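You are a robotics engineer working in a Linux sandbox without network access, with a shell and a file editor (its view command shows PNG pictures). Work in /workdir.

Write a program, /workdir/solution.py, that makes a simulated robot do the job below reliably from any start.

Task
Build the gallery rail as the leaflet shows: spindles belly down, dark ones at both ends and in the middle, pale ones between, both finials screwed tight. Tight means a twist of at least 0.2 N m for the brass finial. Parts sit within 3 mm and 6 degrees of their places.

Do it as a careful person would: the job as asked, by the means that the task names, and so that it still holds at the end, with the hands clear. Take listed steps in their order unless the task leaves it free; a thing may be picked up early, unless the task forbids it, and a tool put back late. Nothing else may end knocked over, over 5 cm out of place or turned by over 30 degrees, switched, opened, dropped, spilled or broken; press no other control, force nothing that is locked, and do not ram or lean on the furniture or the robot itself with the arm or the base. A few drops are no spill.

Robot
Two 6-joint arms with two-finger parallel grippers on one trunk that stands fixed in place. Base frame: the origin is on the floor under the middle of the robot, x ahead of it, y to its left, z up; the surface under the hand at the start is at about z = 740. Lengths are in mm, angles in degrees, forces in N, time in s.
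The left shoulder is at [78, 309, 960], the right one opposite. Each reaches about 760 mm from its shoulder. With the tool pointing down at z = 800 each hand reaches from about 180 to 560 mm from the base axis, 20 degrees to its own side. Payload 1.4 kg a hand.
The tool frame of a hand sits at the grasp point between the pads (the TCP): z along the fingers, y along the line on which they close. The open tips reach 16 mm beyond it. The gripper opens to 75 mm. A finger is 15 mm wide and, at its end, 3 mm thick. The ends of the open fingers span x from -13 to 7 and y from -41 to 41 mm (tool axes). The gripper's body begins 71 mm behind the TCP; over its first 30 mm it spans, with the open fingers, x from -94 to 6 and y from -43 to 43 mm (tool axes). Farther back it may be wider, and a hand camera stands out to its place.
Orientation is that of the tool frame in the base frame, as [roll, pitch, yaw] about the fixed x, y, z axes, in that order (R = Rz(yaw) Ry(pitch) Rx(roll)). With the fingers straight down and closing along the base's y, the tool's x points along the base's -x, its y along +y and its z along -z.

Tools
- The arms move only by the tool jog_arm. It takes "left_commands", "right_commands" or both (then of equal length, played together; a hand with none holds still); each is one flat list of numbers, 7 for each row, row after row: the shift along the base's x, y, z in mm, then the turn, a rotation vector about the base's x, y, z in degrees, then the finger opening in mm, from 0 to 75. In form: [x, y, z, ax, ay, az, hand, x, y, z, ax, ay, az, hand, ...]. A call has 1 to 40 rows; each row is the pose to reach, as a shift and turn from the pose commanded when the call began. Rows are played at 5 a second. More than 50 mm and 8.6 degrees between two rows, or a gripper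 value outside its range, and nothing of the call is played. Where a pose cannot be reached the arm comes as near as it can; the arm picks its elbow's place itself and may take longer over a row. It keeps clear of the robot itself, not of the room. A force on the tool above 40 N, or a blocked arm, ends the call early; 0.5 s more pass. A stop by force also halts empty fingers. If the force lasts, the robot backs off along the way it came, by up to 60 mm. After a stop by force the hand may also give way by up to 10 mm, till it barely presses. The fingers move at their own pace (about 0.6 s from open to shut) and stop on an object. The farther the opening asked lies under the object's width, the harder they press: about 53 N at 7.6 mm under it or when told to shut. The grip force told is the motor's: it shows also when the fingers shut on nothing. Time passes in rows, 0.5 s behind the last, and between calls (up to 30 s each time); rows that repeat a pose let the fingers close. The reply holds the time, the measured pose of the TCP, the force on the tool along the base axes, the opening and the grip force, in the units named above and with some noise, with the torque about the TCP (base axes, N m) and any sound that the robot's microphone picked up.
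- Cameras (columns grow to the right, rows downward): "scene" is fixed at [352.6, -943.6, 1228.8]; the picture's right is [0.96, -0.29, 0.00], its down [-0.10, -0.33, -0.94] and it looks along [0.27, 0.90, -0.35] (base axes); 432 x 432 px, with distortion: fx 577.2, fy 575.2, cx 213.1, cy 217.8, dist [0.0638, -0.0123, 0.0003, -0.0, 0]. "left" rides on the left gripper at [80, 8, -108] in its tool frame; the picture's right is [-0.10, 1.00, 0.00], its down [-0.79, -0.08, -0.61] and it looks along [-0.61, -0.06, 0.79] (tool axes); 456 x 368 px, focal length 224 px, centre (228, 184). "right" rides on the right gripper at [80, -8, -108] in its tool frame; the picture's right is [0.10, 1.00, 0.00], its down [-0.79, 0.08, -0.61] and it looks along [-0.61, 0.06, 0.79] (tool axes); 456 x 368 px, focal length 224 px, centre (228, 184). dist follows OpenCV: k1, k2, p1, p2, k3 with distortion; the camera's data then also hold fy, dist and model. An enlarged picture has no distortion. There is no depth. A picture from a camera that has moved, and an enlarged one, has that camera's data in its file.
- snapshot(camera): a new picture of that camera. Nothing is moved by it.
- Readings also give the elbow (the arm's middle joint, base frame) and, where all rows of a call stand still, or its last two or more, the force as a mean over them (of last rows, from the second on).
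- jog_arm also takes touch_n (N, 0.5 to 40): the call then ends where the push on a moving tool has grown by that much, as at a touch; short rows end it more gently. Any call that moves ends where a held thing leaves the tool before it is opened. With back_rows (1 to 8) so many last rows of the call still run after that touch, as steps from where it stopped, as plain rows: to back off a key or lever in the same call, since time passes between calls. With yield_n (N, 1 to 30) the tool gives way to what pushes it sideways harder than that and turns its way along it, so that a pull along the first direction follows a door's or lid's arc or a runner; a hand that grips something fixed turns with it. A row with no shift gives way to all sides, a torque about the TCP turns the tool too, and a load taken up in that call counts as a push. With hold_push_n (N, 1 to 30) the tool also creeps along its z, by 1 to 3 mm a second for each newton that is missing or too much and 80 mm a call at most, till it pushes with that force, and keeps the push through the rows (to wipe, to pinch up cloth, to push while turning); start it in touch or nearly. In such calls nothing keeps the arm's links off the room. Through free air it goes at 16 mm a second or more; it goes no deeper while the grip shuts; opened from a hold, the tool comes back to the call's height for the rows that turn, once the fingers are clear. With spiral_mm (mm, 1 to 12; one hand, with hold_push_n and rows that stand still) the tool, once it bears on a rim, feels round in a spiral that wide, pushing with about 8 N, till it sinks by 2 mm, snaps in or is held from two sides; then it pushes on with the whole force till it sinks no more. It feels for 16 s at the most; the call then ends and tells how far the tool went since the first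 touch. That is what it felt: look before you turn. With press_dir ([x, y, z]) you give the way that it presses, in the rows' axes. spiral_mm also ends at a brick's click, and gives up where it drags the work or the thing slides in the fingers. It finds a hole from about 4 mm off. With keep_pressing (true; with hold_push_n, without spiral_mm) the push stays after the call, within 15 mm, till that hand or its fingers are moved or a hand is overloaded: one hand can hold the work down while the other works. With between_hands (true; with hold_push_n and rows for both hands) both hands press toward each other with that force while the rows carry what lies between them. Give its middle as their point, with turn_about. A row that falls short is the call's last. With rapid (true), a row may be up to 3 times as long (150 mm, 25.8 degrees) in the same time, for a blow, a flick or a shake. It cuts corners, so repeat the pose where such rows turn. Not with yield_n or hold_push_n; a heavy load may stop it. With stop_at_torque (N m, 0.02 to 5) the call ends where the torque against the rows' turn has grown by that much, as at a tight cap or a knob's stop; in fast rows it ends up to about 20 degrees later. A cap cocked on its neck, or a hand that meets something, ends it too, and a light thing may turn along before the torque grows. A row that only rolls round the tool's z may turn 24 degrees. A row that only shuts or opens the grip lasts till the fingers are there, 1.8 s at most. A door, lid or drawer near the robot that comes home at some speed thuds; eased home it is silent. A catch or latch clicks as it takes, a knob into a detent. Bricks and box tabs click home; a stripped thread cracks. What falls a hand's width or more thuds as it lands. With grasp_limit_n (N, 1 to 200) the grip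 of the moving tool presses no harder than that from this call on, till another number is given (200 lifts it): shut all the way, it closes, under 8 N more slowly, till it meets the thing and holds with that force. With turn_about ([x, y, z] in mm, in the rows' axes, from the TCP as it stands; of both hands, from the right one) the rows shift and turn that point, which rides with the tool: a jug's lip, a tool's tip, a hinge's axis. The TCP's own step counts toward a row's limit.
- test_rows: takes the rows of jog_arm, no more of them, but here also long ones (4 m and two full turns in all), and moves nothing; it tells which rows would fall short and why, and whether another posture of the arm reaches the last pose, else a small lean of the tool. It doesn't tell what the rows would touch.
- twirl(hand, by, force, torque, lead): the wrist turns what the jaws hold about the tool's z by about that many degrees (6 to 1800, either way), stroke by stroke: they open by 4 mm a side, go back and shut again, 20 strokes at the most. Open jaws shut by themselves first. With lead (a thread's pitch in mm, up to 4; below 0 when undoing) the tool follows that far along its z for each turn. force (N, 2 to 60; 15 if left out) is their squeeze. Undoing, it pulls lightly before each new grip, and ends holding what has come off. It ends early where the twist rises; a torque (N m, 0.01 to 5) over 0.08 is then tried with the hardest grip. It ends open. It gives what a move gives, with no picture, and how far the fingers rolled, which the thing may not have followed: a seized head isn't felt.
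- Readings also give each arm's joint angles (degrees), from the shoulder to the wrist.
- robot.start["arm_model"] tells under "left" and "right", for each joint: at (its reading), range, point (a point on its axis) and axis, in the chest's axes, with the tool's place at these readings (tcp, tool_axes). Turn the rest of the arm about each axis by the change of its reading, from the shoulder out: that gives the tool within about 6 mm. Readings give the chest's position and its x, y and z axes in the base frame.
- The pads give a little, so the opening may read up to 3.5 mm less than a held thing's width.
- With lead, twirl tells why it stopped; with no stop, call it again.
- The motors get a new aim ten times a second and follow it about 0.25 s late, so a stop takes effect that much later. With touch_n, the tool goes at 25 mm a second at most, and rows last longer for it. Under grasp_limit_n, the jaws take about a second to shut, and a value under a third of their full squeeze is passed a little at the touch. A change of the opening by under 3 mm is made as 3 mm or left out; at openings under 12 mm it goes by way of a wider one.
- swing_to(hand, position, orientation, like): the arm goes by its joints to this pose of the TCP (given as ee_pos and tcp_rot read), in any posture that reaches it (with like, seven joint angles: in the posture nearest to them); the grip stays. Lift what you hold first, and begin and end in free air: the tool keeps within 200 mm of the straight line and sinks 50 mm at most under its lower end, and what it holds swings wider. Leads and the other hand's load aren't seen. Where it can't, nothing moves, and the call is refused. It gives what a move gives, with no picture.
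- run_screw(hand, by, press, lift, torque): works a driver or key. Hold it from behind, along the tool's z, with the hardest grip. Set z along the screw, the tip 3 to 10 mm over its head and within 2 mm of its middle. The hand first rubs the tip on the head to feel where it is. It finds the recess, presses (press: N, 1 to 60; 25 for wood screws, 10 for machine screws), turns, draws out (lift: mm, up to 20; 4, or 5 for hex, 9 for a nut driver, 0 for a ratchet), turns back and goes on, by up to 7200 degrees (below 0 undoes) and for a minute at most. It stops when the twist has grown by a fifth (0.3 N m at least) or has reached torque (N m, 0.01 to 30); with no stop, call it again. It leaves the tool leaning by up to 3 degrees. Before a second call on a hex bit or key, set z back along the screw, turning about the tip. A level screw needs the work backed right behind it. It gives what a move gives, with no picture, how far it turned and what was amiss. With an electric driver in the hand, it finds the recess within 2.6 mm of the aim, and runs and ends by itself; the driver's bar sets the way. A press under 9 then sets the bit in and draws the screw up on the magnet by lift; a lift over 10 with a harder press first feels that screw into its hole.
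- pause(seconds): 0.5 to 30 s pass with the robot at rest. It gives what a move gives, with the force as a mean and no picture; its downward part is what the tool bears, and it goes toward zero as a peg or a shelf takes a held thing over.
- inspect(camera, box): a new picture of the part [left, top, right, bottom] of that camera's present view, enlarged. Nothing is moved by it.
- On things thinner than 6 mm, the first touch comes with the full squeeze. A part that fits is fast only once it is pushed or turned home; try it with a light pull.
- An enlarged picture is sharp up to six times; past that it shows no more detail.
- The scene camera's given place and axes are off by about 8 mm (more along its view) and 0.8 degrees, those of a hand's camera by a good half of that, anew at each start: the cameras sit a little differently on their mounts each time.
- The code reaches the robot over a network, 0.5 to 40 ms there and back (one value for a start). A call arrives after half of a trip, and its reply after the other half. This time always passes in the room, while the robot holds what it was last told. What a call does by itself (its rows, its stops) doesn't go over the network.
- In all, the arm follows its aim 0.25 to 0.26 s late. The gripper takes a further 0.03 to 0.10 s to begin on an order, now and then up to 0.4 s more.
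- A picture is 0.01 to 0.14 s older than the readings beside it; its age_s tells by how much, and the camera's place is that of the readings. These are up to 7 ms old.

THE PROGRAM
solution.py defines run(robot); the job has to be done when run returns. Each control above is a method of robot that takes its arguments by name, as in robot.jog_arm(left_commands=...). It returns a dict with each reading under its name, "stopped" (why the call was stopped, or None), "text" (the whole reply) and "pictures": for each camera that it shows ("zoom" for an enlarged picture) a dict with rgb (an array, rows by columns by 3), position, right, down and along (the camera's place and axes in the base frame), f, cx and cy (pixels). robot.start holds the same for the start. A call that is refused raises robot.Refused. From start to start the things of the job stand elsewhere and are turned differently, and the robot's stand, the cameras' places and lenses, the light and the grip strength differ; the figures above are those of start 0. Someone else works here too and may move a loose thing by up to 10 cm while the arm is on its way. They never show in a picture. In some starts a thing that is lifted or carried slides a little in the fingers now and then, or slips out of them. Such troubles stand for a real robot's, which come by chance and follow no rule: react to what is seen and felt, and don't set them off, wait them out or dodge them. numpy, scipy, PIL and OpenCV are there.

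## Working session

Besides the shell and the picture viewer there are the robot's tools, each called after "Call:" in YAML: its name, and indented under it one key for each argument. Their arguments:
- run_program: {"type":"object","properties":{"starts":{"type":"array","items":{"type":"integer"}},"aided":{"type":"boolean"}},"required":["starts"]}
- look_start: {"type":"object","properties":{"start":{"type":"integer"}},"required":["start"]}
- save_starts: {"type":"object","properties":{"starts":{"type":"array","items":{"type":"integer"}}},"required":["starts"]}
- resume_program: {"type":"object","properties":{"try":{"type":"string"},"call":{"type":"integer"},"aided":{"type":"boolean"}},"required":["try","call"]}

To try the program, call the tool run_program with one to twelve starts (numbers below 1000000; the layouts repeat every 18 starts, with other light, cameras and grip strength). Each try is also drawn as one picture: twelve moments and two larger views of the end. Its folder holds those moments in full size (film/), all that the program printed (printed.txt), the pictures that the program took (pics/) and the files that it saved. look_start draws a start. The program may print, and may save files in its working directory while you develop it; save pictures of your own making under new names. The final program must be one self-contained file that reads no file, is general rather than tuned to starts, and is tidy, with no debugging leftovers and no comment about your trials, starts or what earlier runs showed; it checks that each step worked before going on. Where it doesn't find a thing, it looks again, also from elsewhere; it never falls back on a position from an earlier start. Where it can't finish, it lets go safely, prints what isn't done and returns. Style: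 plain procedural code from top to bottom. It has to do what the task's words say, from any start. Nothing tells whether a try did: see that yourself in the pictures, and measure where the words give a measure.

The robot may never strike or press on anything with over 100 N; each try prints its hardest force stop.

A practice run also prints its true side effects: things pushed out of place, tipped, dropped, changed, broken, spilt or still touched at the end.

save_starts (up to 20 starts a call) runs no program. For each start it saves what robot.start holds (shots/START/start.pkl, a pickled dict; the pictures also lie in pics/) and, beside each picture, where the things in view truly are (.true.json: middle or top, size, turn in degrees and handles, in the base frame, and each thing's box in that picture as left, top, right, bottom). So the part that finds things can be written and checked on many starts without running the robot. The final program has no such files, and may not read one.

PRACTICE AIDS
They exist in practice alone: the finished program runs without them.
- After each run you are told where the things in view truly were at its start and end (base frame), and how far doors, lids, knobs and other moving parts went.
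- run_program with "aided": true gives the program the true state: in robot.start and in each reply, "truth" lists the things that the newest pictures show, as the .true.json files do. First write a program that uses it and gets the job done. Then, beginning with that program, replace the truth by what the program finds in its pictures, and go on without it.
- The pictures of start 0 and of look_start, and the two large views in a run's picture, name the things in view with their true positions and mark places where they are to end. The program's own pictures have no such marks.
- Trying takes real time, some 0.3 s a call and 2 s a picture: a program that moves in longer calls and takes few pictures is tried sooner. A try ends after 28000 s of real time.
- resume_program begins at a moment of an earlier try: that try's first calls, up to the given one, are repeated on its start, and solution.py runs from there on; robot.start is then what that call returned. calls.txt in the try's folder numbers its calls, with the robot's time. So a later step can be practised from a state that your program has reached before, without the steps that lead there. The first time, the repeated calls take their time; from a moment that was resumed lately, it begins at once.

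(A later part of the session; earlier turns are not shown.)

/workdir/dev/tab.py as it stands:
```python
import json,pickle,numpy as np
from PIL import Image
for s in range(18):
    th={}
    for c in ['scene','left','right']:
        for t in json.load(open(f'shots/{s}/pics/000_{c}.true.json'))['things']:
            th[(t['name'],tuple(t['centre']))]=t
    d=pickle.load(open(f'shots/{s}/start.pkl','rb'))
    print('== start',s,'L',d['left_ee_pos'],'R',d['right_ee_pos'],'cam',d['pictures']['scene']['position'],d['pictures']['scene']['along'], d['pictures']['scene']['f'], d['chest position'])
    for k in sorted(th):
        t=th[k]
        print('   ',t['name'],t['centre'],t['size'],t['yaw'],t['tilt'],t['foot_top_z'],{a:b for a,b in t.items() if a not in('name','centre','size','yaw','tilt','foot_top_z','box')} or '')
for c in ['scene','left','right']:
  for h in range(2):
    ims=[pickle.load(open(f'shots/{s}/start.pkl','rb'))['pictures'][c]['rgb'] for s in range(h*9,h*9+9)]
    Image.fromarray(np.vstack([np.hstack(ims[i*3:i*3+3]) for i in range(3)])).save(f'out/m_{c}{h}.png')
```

Call:
run_program:
  starts: [5]
  aided: true

```text
start 5: the program ran to its end; ended at 1 s after 10 calls; force stops 0; side effects: none; picture: runs/003_start5/film.png
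truly, at the start (base frame, mm): bottom rail middle [636.0, 22.0, 798.0], turned -93.0 degrees; top rail middle [445.0, 35.0, 747.0], turned -83.0 degrees; end post middle [523.0, 159.0, 775.0], turned 108.0 degrees; end post middle [524.0, -44.0, 775.0], turned -75.0 degrees; dark spindle middle [448.0, 346.0, 797.0], turned -98.0 degrees; pale spindle middle [492.0, 341.0, 797.0], turned -98.0 degrees; pale spindle middle [549.0, -269.0, 797.0], turned -89.0 degrees; dark spindle middle [505.0, -270.0, 797.0], turned -89.0 degrees; dark spindle middle [536.0, 335.0, 797.0], turned -98.0 degrees; pale spindle middle [461.0, -272.0, 797.0], turned -89.0 degrees; pale spindle middle [579.0, 329.0, 797.0], turned -98.0 degrees; dark spindle middle [593.0, -268.0, 797.0], turned -89.0 degrees; brass finial middle [442.0, 410.0, 753.0], turned 179.0 degrees; brass finial middle [400.0, -296.0, 757.0], turned -62.0 degrees; spindle block middle [514.0, 338.0, 751.0], turned -98.0 degrees; spindle block middle [527.0, -270.0, 751.0], turned -89.0 degrees
truly, at the end (base frame, mm): bottom rail middle [636.0, 22.0, 798.0], turned -93.0 degrees; top rail middle [445.0, 35.0, 747.0], turned -83.0 degrees; end post middle [523.0, 159.0, 775.0], turned 108.0 degrees; end post middle [524.0, -44.0, 775.0], turned -75.0 degrees; dark spindle middle [448.0, 346.0, 797.0], turned -98.0 degrees; pale spindle middle [492.0, 341.0, 797.0], turned -98.0 degrees; pale spindle middle [549.0, -269.0, 797.0], turned -89.0 degrees; dark spindle middle [505.0, -270.0, 797.0], turned -89.0 degrees; dark spindle middle [536.0, 335.0, 797.0], turned -98.0 degrees; pale spindle middle [461.0, -272.0, 797.0], turned -89.0 degrees; pale spindle middle [579.0, 329.0, 797.0], turned -98.0 degrees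; dark spindle middle [593.0, -268.0, 797.0], turned -89.0 degrees; brass finial middle [442.0, 410.0, 753.0], turned 179.0 degrees; brass finial middle [400.0, -296.0, 757.0], turned -62.0 degrees; spindle block middle [514.0, 338.0, 751.0], turned -98.0 degrees; spindle block middle [527.0, -270.0, 751.0], turned -89.0 degrees
5.0, 35.0, 747.0], 'size': [470.0, 32.0, 14.0], 'yaw': -83.0, 'tilt': 0, 'foot_top_z': [740.0, 754.0]}, {'name': 'end post', 'centre': [523.0, 159.0, 775.0], 'size': [24.0, 24.0, 70.0], 'yaw': 108.0, 'tilt': 0, 'foot_top_z': [740.0, 810.0]}, {'name': 'end post', 'centre': [524.0, -44.0, 775.0], 'size': [24.0, 24.0, 70.0], 'yaw': -75.0, 'tilt': 0, 'foot_top_z': [740.0, 810.0]}, {'name': 'dark spindle', 'centre': [448.0, 346.0, 797.0], 'size': [18.0, 18.0, 94.0], 'yaw': -98.0, 'tilt': 0, 'foot_top_z': [750.0, 844.0]}, {'name': 'pale spindle', 'centre': [492.0, 341.0, 797.0], 'size': [18.0, 18.0, 94.0], 'yaw': -98.0, 'tilt': 0, 'foot_top_z': [750.0, 844.0]}, {'name': 'pale spindle', 'centre': [549.0, -269.0, 797.0], 'size': [18.0, 18.0, 94.0], 'yaw': -89.0, 'tilt': 0, 'foot_top_z': [750.0, 844.0]}, {'name': 'dark spindle', 'centre': [505.0, -270.0, 797.0], 'size': [18.0, 18.0, 94.0], 'yaw': -89.0, 'tilt': 0, 'foot_top_z': [750.0, 844.0]}, {'name': 'dark spindle', 'centre': [536.0, 335.0, 797.0], 'size': [18.0, 18.0, 94.0], 'yaw': -98.0, 'tilt': 0, 'foot_top_z': [750.0, 844.0]}, {'name': 'pale spindle', 'centre': [461.0, -272.0, 797.0], 'size': [18.0, 18.0, 94.0], 'yaw': -89.0, 'tilt': 0, 'foot_top_z': [750.0, 844.0]}, {'name': 'pale spindle', 'centre': [579.0, 329.0, 797.0], 'size': [18.0, 18.0, 94.0], 'yaw': -98.0, 'tilt': 0, 'foot_top_z': [750.0, 844.0]}, {'name': 'dark spindle', 'centre': [593.0, -268.0, 797.0], 'size': [18.0, 18.0, 94.0], 'yaw':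 -89.0, 'tilt': 0, 'foot_top_z': [750.0, 844.0]}, {'name': 'brass finial', 'centre': [442.0, 410.0, 753.0], 'size': [26.0, 26.0, 35.0], 'yaw': 179.0, 'tilt': 92, 'foot_top_z': [739.0, 767.0]}, {'name': 'brass finial', 'centre': [400.0, -296.0, 757.0], 'size': [26.0, 26.0, 35.0], 'yaw': -62.0, 'tilt': 0, 'foot_top_z': [740.0, 775.0]}, {'name': 'spindle block', 'centre': [514.0, 338.0, 751.0], 'size': [56.0, 180.0, 22.0], 'yaw': -98.0, 'tilt': 0, 'foot_top_z': [740.0, 762.0]}, {'name': 'spindle block', 'centre': [527.0, -270.0, 751.0], 'size': [56.0, 180.0, 22.0], 'yaw': -89.0, 'tilt': 0, 'foot_top_z': [740.0, 762.0]}]
3.08 times; it has an f, cx and cy of its own {'position': array([ 359.8, -932.6, 1176.9]), 'right': array([ 0.9777, -0.21  ,  0.    ]), 'down': array([-0.0639, -0.2976, -0.9526]), 'along': array([ 0.2   ,  0.9313, -0.3044]), 'f': 1779.9, 'cx': -233.8, 'cy': 363.3, 'age_s': 0.077, 'rgb': (432, 432, 3)} dict_keys(['stopped', 'text', '3.08 times; it has an f, cx and cy of its own', 'truth', 'pictures'])
```

```bash
cd /workdir; ls -R runs/003_start5 | head -60; cat runs/003_start5/calls.txt; head -c 700 runs/003_start5/printed.txt; cat > dev/mont.py <<'E'
import sys,numpy as np
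from PIL import Image,ImageDraw
def mont(files,out,cols=3,scale=1,label=True):
    ims=[Image.open(f).convert('RGB') if isinstance(f,str) else Image.fromarray(f) for f in files]
    ims=[i.resize((int(i.width*scale),int(i.height*scale)),Image.LANCZOS) if scale!=1 else i for i in ims]
    w=max(i.width for i in ims);h=max(i.height for i in ims)
    rows=(len(ims)+cols-1)//cols
    M=Image.new('RGB',(w*cols,h*rows))
    for k,i in enumerate(ims):
        if label and isinstance(files[k],str):
            ImageDraw.Draw(i).text((2,2),files[k].split('/')[-1],fill=(255,255,0))
        M.paste(i,((k%cols)*w,(k//cols)*h))
    M.save(out)
if __name__=='__main__':
    mont(sys.argv[4:],sys.argv[1],int(sys.argv[2]),float(sys.argv[3]))
E
python3 dev/mont.py out/a.png 3 1.2 runs/003_start5/z[0-8].png
```

```text
runs/003_start5:
calls.txt
film
film.png
pics
printed.txt
solution.py
z0.png
z1.png
z2.png
z3.png
z4.png
z5.png
z6.png
z7.png
z8.png
z9.png

runs/003_start5/film:
00_0s.png
01_0s.png
02_0s.png
03_0s.png
04_0s.png
05_0s.png
06_1s.png
07_1s.png
08_1s.png
09_1s.png
10_1s.png
11_1s.png

runs/003_start5/pics:
000_left.json
000_left.png
000_right.json
000_right.png
000_scene.json
000_scene.png
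001_zoom.json
001_zoom.png
002_zoom.json
002_zoom.png
003_zoom.json
003_zoom.png
004_zoom.json
004_zoom.png
005_zoom.json
005_zoom.png
006_zoom.json
006_zoom.png
007_zoom.json
007_zoom.png
008_zoom.json
008_zoom.png
009_zoom.json
009_zoom.png
010_zoom.json
010_zoom.png
1 0.0 s inspect
2 0.1 s inspect
3 0.2 s inspect
4 0.4 s inspect
5 0.5 s inspect
6 0.6 s inspect
7 0.7 s inspect
8 0.8 s inspect
9 1.0 s inspect
10 1.1 s inspect
['Refused', 'start']
[{'name': 'bottom rail', 'centre': [636.0, 22.0, 798.0], 'size': [470.0, 50.0, 115.0], 'yaw': -93.0, 'tilt': 0, 'foot_top_z': [740.0, 855.0]}, {'name': 'top rail', 'centre': [445.0, 35.0, 747.0], 'size': [470.0, 32.0, 14.0], 'yaw': -83.0, 'tilt': 0, 'foot_top_z': [740.0, 754.0]}, {'name': 'end post', 'centre': [523.0, 159.0, 775.0], 'size': [24.0, 24.0, 70.0], 'yaw': 108.0, 'tilt': 0, 'foot_top_z': [740.0, 810.0]}, {'name': 'end post', 'centre': [524.0, -44.0, 775.0], 'size': [24.0, 24.0, 70.0], 'yaw': -75.0, 'tilt': 0, 'foot_top_z': [740.0, 810.0]}, {'name': 'dark spindle', 'centre': [448.0, 346.0, 797.0], 'size': [18.0, 18.0, 94.0], 'yaw': -98.0, 'tilt': 0, 'foot_top_z
```

View /workdir/out/a.png

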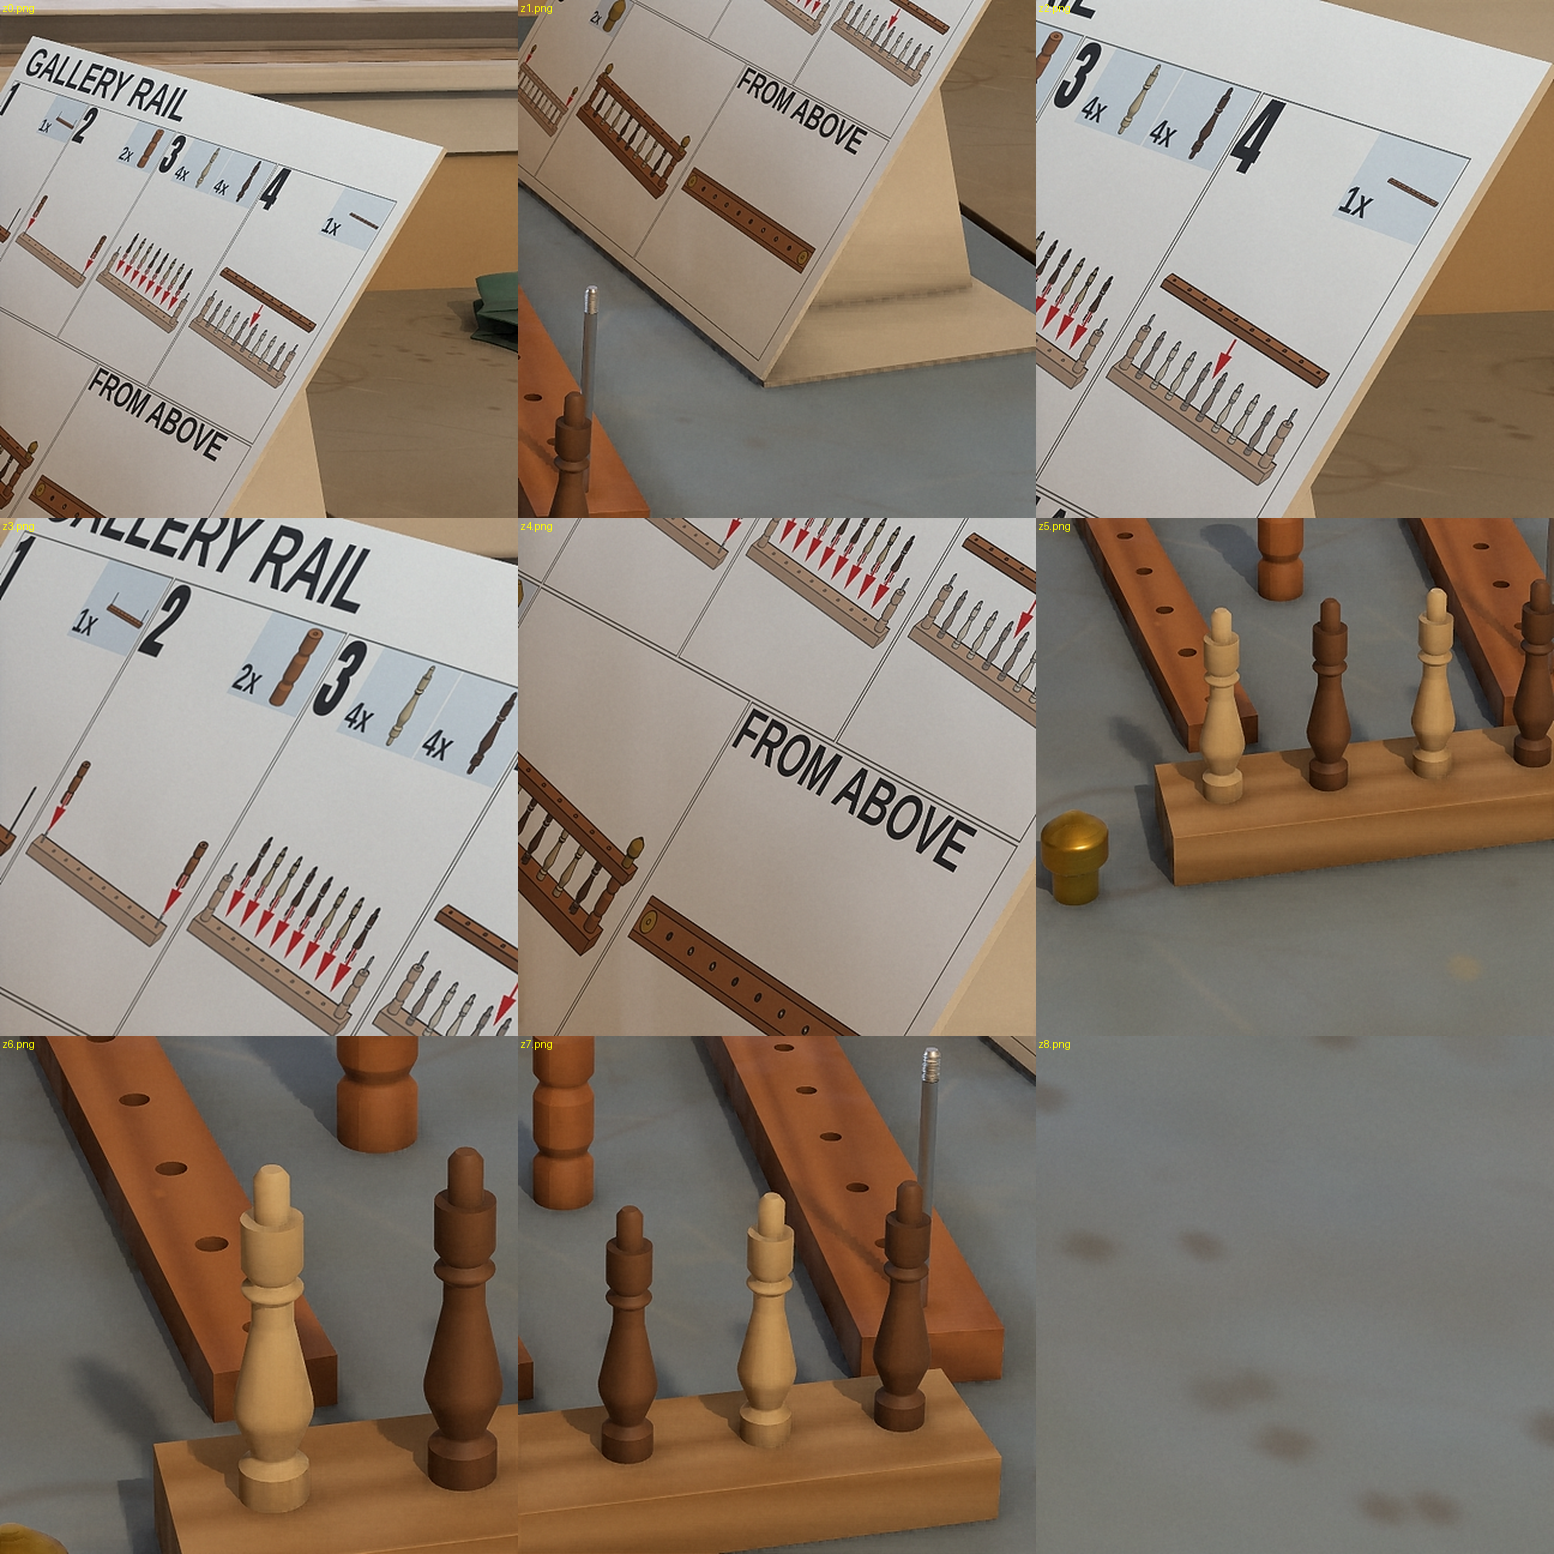

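```bash
cd /workdir
cat > dev/kin.py <<'E'
import numpy as np
from scipy.spatial.transform import Rotation as Rot
def rotv(v): return Rot.from_rotvec(np.asarray(v,float),degrees=True).as_matrix()
def vec(R): return Rot.from_matrix(R).as_rotvec(degrees=True)
def rpy(a): return Rot.from_euler('xyz',a,degrees=True).as_matrix()
def to_rpy(R): return Rot.from_matrix(R).as_euler('xyz',degrees=True)
DOWN=np.diag([-1.,1,-1])
def tool(yaw,pitch,roll=0):
    return rotv([0,0,yaw])@rotv([0,-pitch,0])@DOWN@rotv([0,0,roll])
J=[0,1,3,4,5,6]
class Arm:
    def __init__(s,start,h):
        m=start['arm_model'][h]
        c=np.array(start['chest position'])
        s.at=np.array(m['at'])[J]; s.rng=np.array(m['range'])[J]
        s.pt=np.array(m['point'])[J]+c; ax=np.array(m['axis'])[J]; s.ax=ax/np.linalg.norm(ax,axis=1)[:,None]
        s.tcp=np.array(m['tcp'])+c; s.R=Rot.from_matrix(np.array(m['tool_axes']).T).as_matrix()
    def fk(s,q,full=False):
        R=np.eye(3);t=np.zeros(3);P=[];A=[]
        for i in range(6):
            P.append(R@s.pt[i]+t);A.append(R@s.ax[i])
            Ri=rotv(s.ax[i]*(q[i]-s.at[i]))
            t=t+R@(s.pt[i]-Ri@s.pt[i]);R=R@Ri
        p=R@s.tcp+t
        return (p,R@s.R,np.array(P),np.array(A)) if full else (p,R@s.R)
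    def jac(s,q):
        p,R,P,A=s.fk(q,True)
        return np.vstack([np.cross(A,p-P).T*np.pi/180,A.T])
    def ik(s,p,R,q0=None,n=60):
        q=np.array(s.at if q0 is None else q0,float)
        W=np.array([1,1,1,3,3,3.])
        for _ in range(n):
            p1,R1=s.fk(q)
            e=np.r_[p-p1,vec(R@R1.T)]*W
            if np.abs(e).max()<0.01:break
            Jm=s.jac(q)*W[:,None]
            d=np.linalg.solve(Jm.T@Jm+0.02*np.eye(6),Jm.T@e)
            d*=min(1,20/np.abs(d).max())
            q=np.clip(q+d,s.rng[:,0],s.rng[:,1])
        return q,np.linalg.norm(e)
E
cat > dev/t1.py <<'E'
import pickle,sys;sys.path.insert(0,'dev')
from kin import *
d=pickle.load(open('shots/0/start.pkl','rb'))
a=Arm(d,'left')
np.set_printoptions(precision=1,suppress=True)
for z in (760,830,910,980):
  for pitch in (-20,0,15,30,45,60,75,90):
    ok=[]
    for x in range(150,850,10):
        q,e=a.ik(np.array([x,300,z]),tool(0,pitch))
        if e<0.1: ok.append(x-60)
    print(z,pitch,ok[:1],ok[-1:])
E
python3 dev/t1.py
cat > solution.py <<'E'
import numpy as np, time, os, sys
from PIL import Image
from scipy.spatial.transform import Rotation as Rot
def run(robot):
    t=time.time()
    r=robot.jog_arm(left_commands=[0,0,-20,0,0,0,75, 0,0,-40,0,0,0,75])
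    print(r['text'], list(r['pictures']), time.time()-t)
    t=time.time()
    r=robot.pause(seconds=1)
    print(r['text'], list(r.get('pictures',[])), time.time()-t)
    t=time.time()
    r=robot.snapshot(camera='left')
    print(r['text'], list(r['pictures']), time.time()-t)
    t=time.time()
    r=robot.inspect(camera='left',box=[128,100,328,300])
    print(r['text'], {k:(v if k!='rgb' else v.shape) for k,v in r['pictures']['zoom'].items()}, time.time()-t)
    t=time.time()
    r=robot.inspect(camera='left',box=[128,100,328,200])
    print(r['text'], {k:(v if k!='rgb' else v.shape) for k,v in r['pictures']['zoom'].items()}, time.time()-t)
    t=time.time()
    r=robot.inspect(camera='left',box=[200,100,260,300])
    print(r['text'], {k:(v if k!='rgb' else v.shape) for k,v in r['pictures']['zoom'].items()}, time.time()-t)
    t=time.time()
    r=robot.inspect(camera='left',box=[0,0,456,368])
    print(r['text'], {k:(v if k!='rgb' else v.shape) for k,v in r['pictures']['zoom'].items()}, time.time()-t)
    t=time.time()
    r=robot.test_rows(left_commands=[400,0,-20,0,0,0,75])
    print(r['text'], time.time()-t)
    for b in ([0,0,216,216],[100,100,200,200],[170,150,260,240]):
        robot.inspect(camera='scene',box=b)
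    for i in range(5):
        t=time.time()
        r=robot.jog_arm(left_commands=[0,0,1,0,0,0,75])
        print(r['left_ee_pos'],r['time_s'],time.time()-t)
E
```

```text
760 -20 [90] [400]
760 0 [90] [490]
760 15 [120] [550]
760 30 [190] [610]
760 45 [250] [670]
760 60 [320] [720]
760 75 [460] [740]
760 90 [580] [750]
830 -20 [90] [380]
830 0 [90] [480]
830 15 [90] [540]
830 30 [90] [600]
830 45 [210] [670]
830 60 [290] [720]
830 75 [380] [750]
830 90 [550] [760]
910 -20 [90] [320]
910 0 [90] [440]
910 15 [90] [510]
910 30 [90] [580]
910 45 [110] [650]
910 60 [180] [710]
910 75 [310] [750]
910 90 [450] [770]
980 -20 [] []
980 0 [90] [380]
980 15 [90] [480]
980 30 [90] [550]
980 45 [90] [620]
980 60 [130] [690]
980 75 [210] [740]
980 90 [320] [770]
```

Call:
run_program:
  starts: [7]

```text
start 7: the program ran to its end; ended at 7 s after 16 calls; force stops 0; side effects: none; picture: runs/004_start7/film.png
truly, at the start (base frame, mm): bottom rail middle [599.0, -46.0, 798.0], turned -96.0 degrees; top rail middle [435.0, -55.0, 747.0], turned -89.0 degrees; end post middle [505.0, 189.0, 775.0], turned -50.0 degrees; end post middle [365.0, -156.0, 775.0], turned 176.0 degrees; dark spindle middle [522.0, 255.0, 797.0], turned -85.0 degrees; pale spindle middle [566.0, 259.0, 797.0], turned -85.0 degrees; pale spindle middle [581.0, -352.0, 797.0], turned -96.0 degrees; dark spindle middle [538.0, -347.0, 797.0], turned -96.0 degrees; dark spindle middle [609.0, 263.0, 797.0], turned -85.0 degrees; pale spindle middle [494.0, -343.0, 797.0], turned -96.0 degrees; pale spindle middle [653.0, 267.0, 797.0], turned -85.0 degrees; dark spindle middle [625.0, -357.0, 797.0], turned -96.0 degrees; brass finial middle [499.0, 374.0, 757.0], turned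 -56.0 degrees; brass finial middle [507.0, -430.0, 757.0], turned -89.0 degrees; spindle block middle [588.0, 261.0, 751.0], turned -85.0 degrees; spindle block middle [560.0, -350.0, 751.0], turned -96.0 degrees
truly, at the end (base frame, mm): bottom rail middle [599.0, -46.0, 798.0], turned -96.0 degrees; top rail middle [435.0, -55.0, 747.0], turned -89.0 degrees; end post middle [505.0, 189.0, 775.0], turned -50.0 degrees; end post middle [365.0, -156.0, 775.0], turned 176.0 degrees; pale spindle middle [566.0, 259.0, 797.0], turned -85.0 degrees; pale spindle middle [581.0, -352.0, 797.0], turned -96.0 degrees; dark spindle middle [538.0, -347.0, 797.0], turned -96.0 degrees; dark spindle middle [609.0, 263.0, 797.0], turned -85.0 degrees; pale spindle middle [494.0, -343.0, 797.0], turned -96.0 degrees; pale spindle middle [653.0, 267.0, 797.0], turned -85.0 degrees; dark spindle middle [625.0, -357.0, 797.0], turned -96.0 degrees; brass finial middle [499.0, 374.0, 757.0], turned -56.0 degrees; brass finial middle [507.0, -430.0, 757.0], turned -89.0 degrees; spindle block middle [588.0, 261.0, 751.0], turned -85.0 degrees; spindle block middle [560.0, -350.0, 751.0], turned -96.0 degrees
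563106536865
time_s: 2.5
left_ee_pos: [289.7, 425.6, 972.1]
left_tcp_rot: [178.8, 0.2, -179.7]
left_force: [1.8, 1.0, 0.3]
left_mean force: [1.49, 0.93, 0.84]
left_ft_torque: [0.0, 0.03, -0.04]
left_finger_gap: 75.0
left_grip_force: 0.0
left_joint angles: [-24.2, 5.8, 0.0, 100.3, 73.3, 91.0, -23.9]
left_elbow: [102.2, 318.7, 1222.9]
right_ee_pos: [231.4, -500.7, 1008.8]
right_tcp_rot: [-179.1, 0.0, 179.7]
right_force: [-0.3, 0.0, 0.4]
right_mean force: [0.11, 0.31, -0.12]
right_ft_torque: [0.01, 0.05, -0.04]
right_finger_gap: 75.0
right_grip_force: 0.1
right_joint angles: [-42.7, 4.6, 0.0, 93.3, 81.5, 90.6, -42.4]
right_elbow: [90.0, -327.9, 1222.9]
chest position: [0.1, 0.0, 960.0]
chest axes: [[1.0, 0.0, 0.0], [0.0, 1.0, 0.0], [0.0, 0.0, 1.0]] [] 0.765941858291626
taken ['left'] 0.39833998680114746
1.84 times; it has an f, cx and cy of its own {'position': array([ 210. ,  431.1, 1080.3]), 'right': array([0.092 , 0.9955, 0.0207]), 'down': array([ 0.7853, -0.0854,  0.6131]), 'along': array([ 0.6121, -0.0402, -0.7897]), 'f': 412.3, 'cx': 228.0, 'cy': 154.6, 'age_s': 0.123, 'rgb': (368, 456, 3)} 0.24810361862182617
2.28 times; it has an f, cx and cy of its own {'position': array([ 210. ,  431.1, 1080.3]), 'right': array([0.092 , 0.9955, 0.0207]), 'down': array([ 0.7853, -0.0854,  0.6131]), 'along': array([ 0.6121, -0.0402, -0.7897]), 'f': 510.8, 'cx': 228.0, 'cy': 261.5, 'age_s': 0.097, 'rgb': (368, 456, 3)} 0.2068626880645752
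1.84 times; it has an f, cx and cy of its own {'position': array([ 210. ,  431.1, 1080.3]), 'right': array([0.092 , 0.9955, 0.0207]), 'down': array([ 0.7853, -0.0854,  0.6131]), 'along': array([ 0.6121, -0.0402, -0.7897]), 'f': 412.3, 'cx': 224.3, 'cy': 154.6, 'age_s': 0.103, 'rgb': (368, 456, 3)} 0.20508074760437012
1.00 times; it has an f, cx and cy of its own {'position': array([ 210. ,  431.1, 1080.3]), 'right': array([0.092 , 0.9955, 0.0207]), 'down': array([ 0.7853, -0.0854,  0.6131]), 'along': array([ 0.6121, -0.0402, -0.7897]), 'f': 224.1, 'cx': 228.0, 'cy': 184.0, 'age_s': 0.11, 'rgb': (368, 456, 3)} 0.233781099319458
left hand would fall short: row 1 (row 1: joint 4 at its end (1 is at the shoulder); short by 235.0 mm and 0.0 degrees; no clear posture reaches the last pose from here) 0.10007476806640625
[289.7, 425.8, 972.2] 3.6 0.4444010257720947
[289.6, 425.8, 972.3] 4.3 0.4335031509399414
[289.1, 425.8, 972.7] 5.0 0.44089579582214355
[289.9, 425.9, 974.1] 5.8 0.6894364356994629
[290.0, 426.1, 974.2] 6.5 0.4200148582458496
```

```bash
cd /workdir; head -20 runs/004_start7/printed.txt; ls runs/004_start7/pics; cat runs/004_start7/calls.txt; python3 dev/mont.py out/a.png 3 1.0 $(ls runs/004_start7/pics/*.png | tail -9)
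```

```text
time_s: 0.9
left_ee_pos: [290.0, 425.4, 972.0]
left_tcp_rot: [178.8, 0.2, -179.8]
left_force: [2.9, 1.7, 2.2]
left_ft_torque: [-0.08, 0.07, -0.05]
left_finger_gap: 75.0
left_grip_force: 0.1
left_joint angles: [-24.1, 5.8, 0.0, 100.3, 73.3, 91.0, -23.9]
left_elbow: [103.0, 318.9, 1222.9]
right_ee_pos: [231.4, -500.7, 1008.8]
right_tcp_rot: [-179.1, 0.0, 179.7]
right_force: [0.7, -0.4, 0.4]
right_ft_torque: [0.01, 0.01, 0.01]
right_finger_gap: 75.0
right_grip_force: 0.1
right_joint angles: [-42.7, 4.6, 0.0, 93.3, 81.5, 90.6, -42.4]
right_elbow: [90.0, -327.9, 1222.9]
left joints allow a turn about the tool's z of: [90.0, -150.0]
chest position: [0.1, 0.0, 960.0]
chest axes: [[1.0, 0.0, 0.0], [0.0, 1.0, 0.0], [0.0, 0.0, 1.0]] [] 0.5915563106536865
000_left.json
000_left.png
000_right.json
000_right.png
000_scene.json
000_scene.png
003_left.json
003_left.png
004_zoom.json
004_zoom.png
005_zoom.json
005_zoom.png
006_zoom.json
006_zoom.png
007_zoom.json
007_zoom.png
009_zoom.json
009_zoom.png
010_zoom.json
010_zoom.png
011_zoom.json
011_zoom.png
1 0.9 s jog_arm
2 2.5 s pause
3 2.5 s snapshot
4 2.5 s inspect
5 2.6 s inspect
6 2.6 s inspect
7 2.7 s inspect
8 2.7 s test_rows
9 2.7 s inspect
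10 2.8 s inspect
11 2.8 s inspect
12 3.6 s jog_arm
13 4.3 s jog_arm
14 5.0 s jog_arm
15 5.8 s jog_arm
16 6.5 s jog_arm
```

View /workdir/out/a.png

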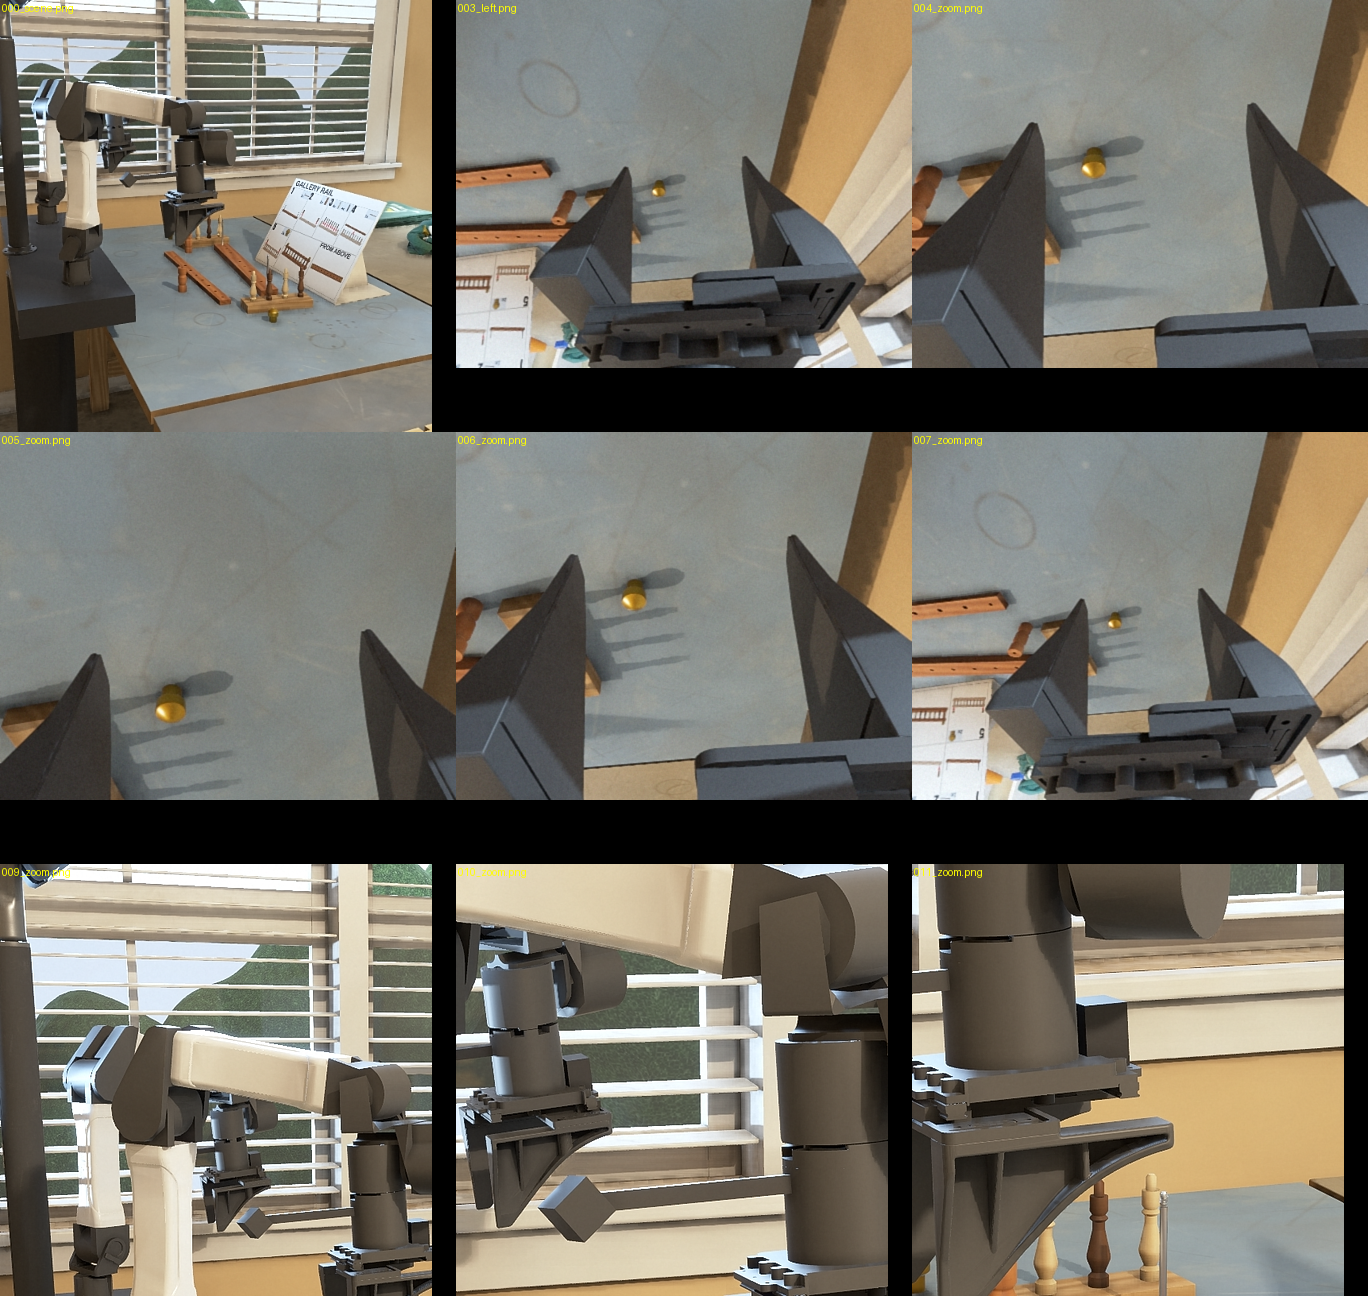

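```bash
cd /workdir; cat > dev/exp_head.py <<'E'
import pickle
LOG=[]
class Bot:
    def __init__(s,robot):
        s.r=robot; s.last=dict(robot.start); s.arm={h:Arm(robot.start,h) for h in('left','right')}
        s.cmd={h:s.pose(h) for h in s.arm}; s.grip={h:s.last[h+'_finger_gap'] for h in s.arm}
    def pose(s,h): return np.array(s.last[h+'_ee_pos'],float),rpy(s.last[h+'_tcp_rot'])
    def q(s,h): return np.array(s.last[h+'_joint angles'])[J]
    def take(s,r):
        s.last.update({k:v for k,v in r.items() if k!='pictures'}); return r
    def rows(s,h,poses,grip=None,**kw):
        if grip is not None: s.grip[h]=grip
        for i in range(0,len(poses),40):
            p0,R0=s.cmd[h]; rows=[]
            for p,R in poses[i:i+40]: rows+=list(p-p0)+list(vec(R@R0.T))+[s.grip[h]]
            r=s.take(s.r.jog_arm(**{h+'_commands':[float(x) for x in rows]},**kw))
            s.cmd[h]=poses[i:i+40][-1]
            if r['stopped']: print('STOP',r['stopped']); break
        return r
    def move(s,h,p,R,grip=None,step=40,hold=0,**kw):
        p0,R0=s.cmd[h]; p=np.array(p,float); w=vec(R@R0.T)
        n=max(1,int(np.ceil(max(np.linalg.norm(p-p0)/step,np.linalg.norm(w)/8))))
        return s.rows(h,[(p0+(p-p0)*k/n,rotv(w*k/n)@R0) for k in range(1,n+1)]+[(p,R)]*hold,grip,**kw)
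    def shot(s,h,box=None,tag=''):
        r=s.r.snapshot(camera=h) if box is None else s.r.inspect(camera=h,box=box)
        pic=list(r['pictures'].values())[0]
        pic.update(cam=h,box=box,tag=tag,state={k:v for k,v in s.last.items() if k not in('pictures','text')},cmd=dict(s.cmd))
        LOG.append(pic); return pic
def save(): pickle.dump(LOG,open('log.pkl','wb'))
E
cat > dev/e1.py <<'E'
def run(robot):
    b=Bot(robot); LOG.append(dict(robot.start))
    rng=np.random.default_rng(1)
    T={t['name']:t for t in robot.start['truth']}
    c=np.array(T['bottom rail']['centre']); 
    for h,sg in (('left',1),('right',-1)):
        home=b.cmd[h]
        n=0
        while n<28:
            p=np.array([rng.uniform(330,c[0]+10),c[1]+sg*rng.uniform(-20,330),rng.uniform(905,990)])
            az=np.degrees(np.arctan2(p[1]-sg*300,p[0]-60))
            R=tool(az+rng.uniform(-60,60),rng.uniform(0,50))@rotv([rng.uniform(-8,8),0,0])
            q,e=b.arm[h].ik(p,R)
            if e>0.1 or (q<b.arm[h].rng[:,0]+4).any() or (q>b.arm[h].rng[:,1]-4).any() or q[2]<35: continue
            cam=p+R@np.array([80,0,-108]); al=R@np.array([-.61,0,.79]); dn=R@np.array([-.79,0,-.61]); ri=R@np.array([0,1,0])
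            pts=np.array([[c[0]-60,c[1]+y,755] for y in np.linspace(-200,200,9)])-cam
            u=pts@ri/(pts@al); v=pts@dn/(pts@al)
            if ((abs(u)<.9)&(v>-.7)&(v<0.0)&(pts@al>0)).sum()<5: continue
            n+=1
            b.move(h,p,R,grip=75 if n%4 else 0,hold=2)
            b.take(robot.pause(seconds=0.5))
            pp,RR=b.pose(h)
            print(h,n,np.round(pp-p,1),np.round(vec(RR@R.T),1),np.round(b.q(h)-q,2),b.last[h+'_mean force'])
            b.shot(h)
            b.shot(h,[0,10,228,194]); b.shot(h,[228,10,456,194])
        b.move(h,*home)
    save()
E
cat dev/kin.py dev/exp_head.py dev/e1.py > solution.py
```

```text
(no output)
```

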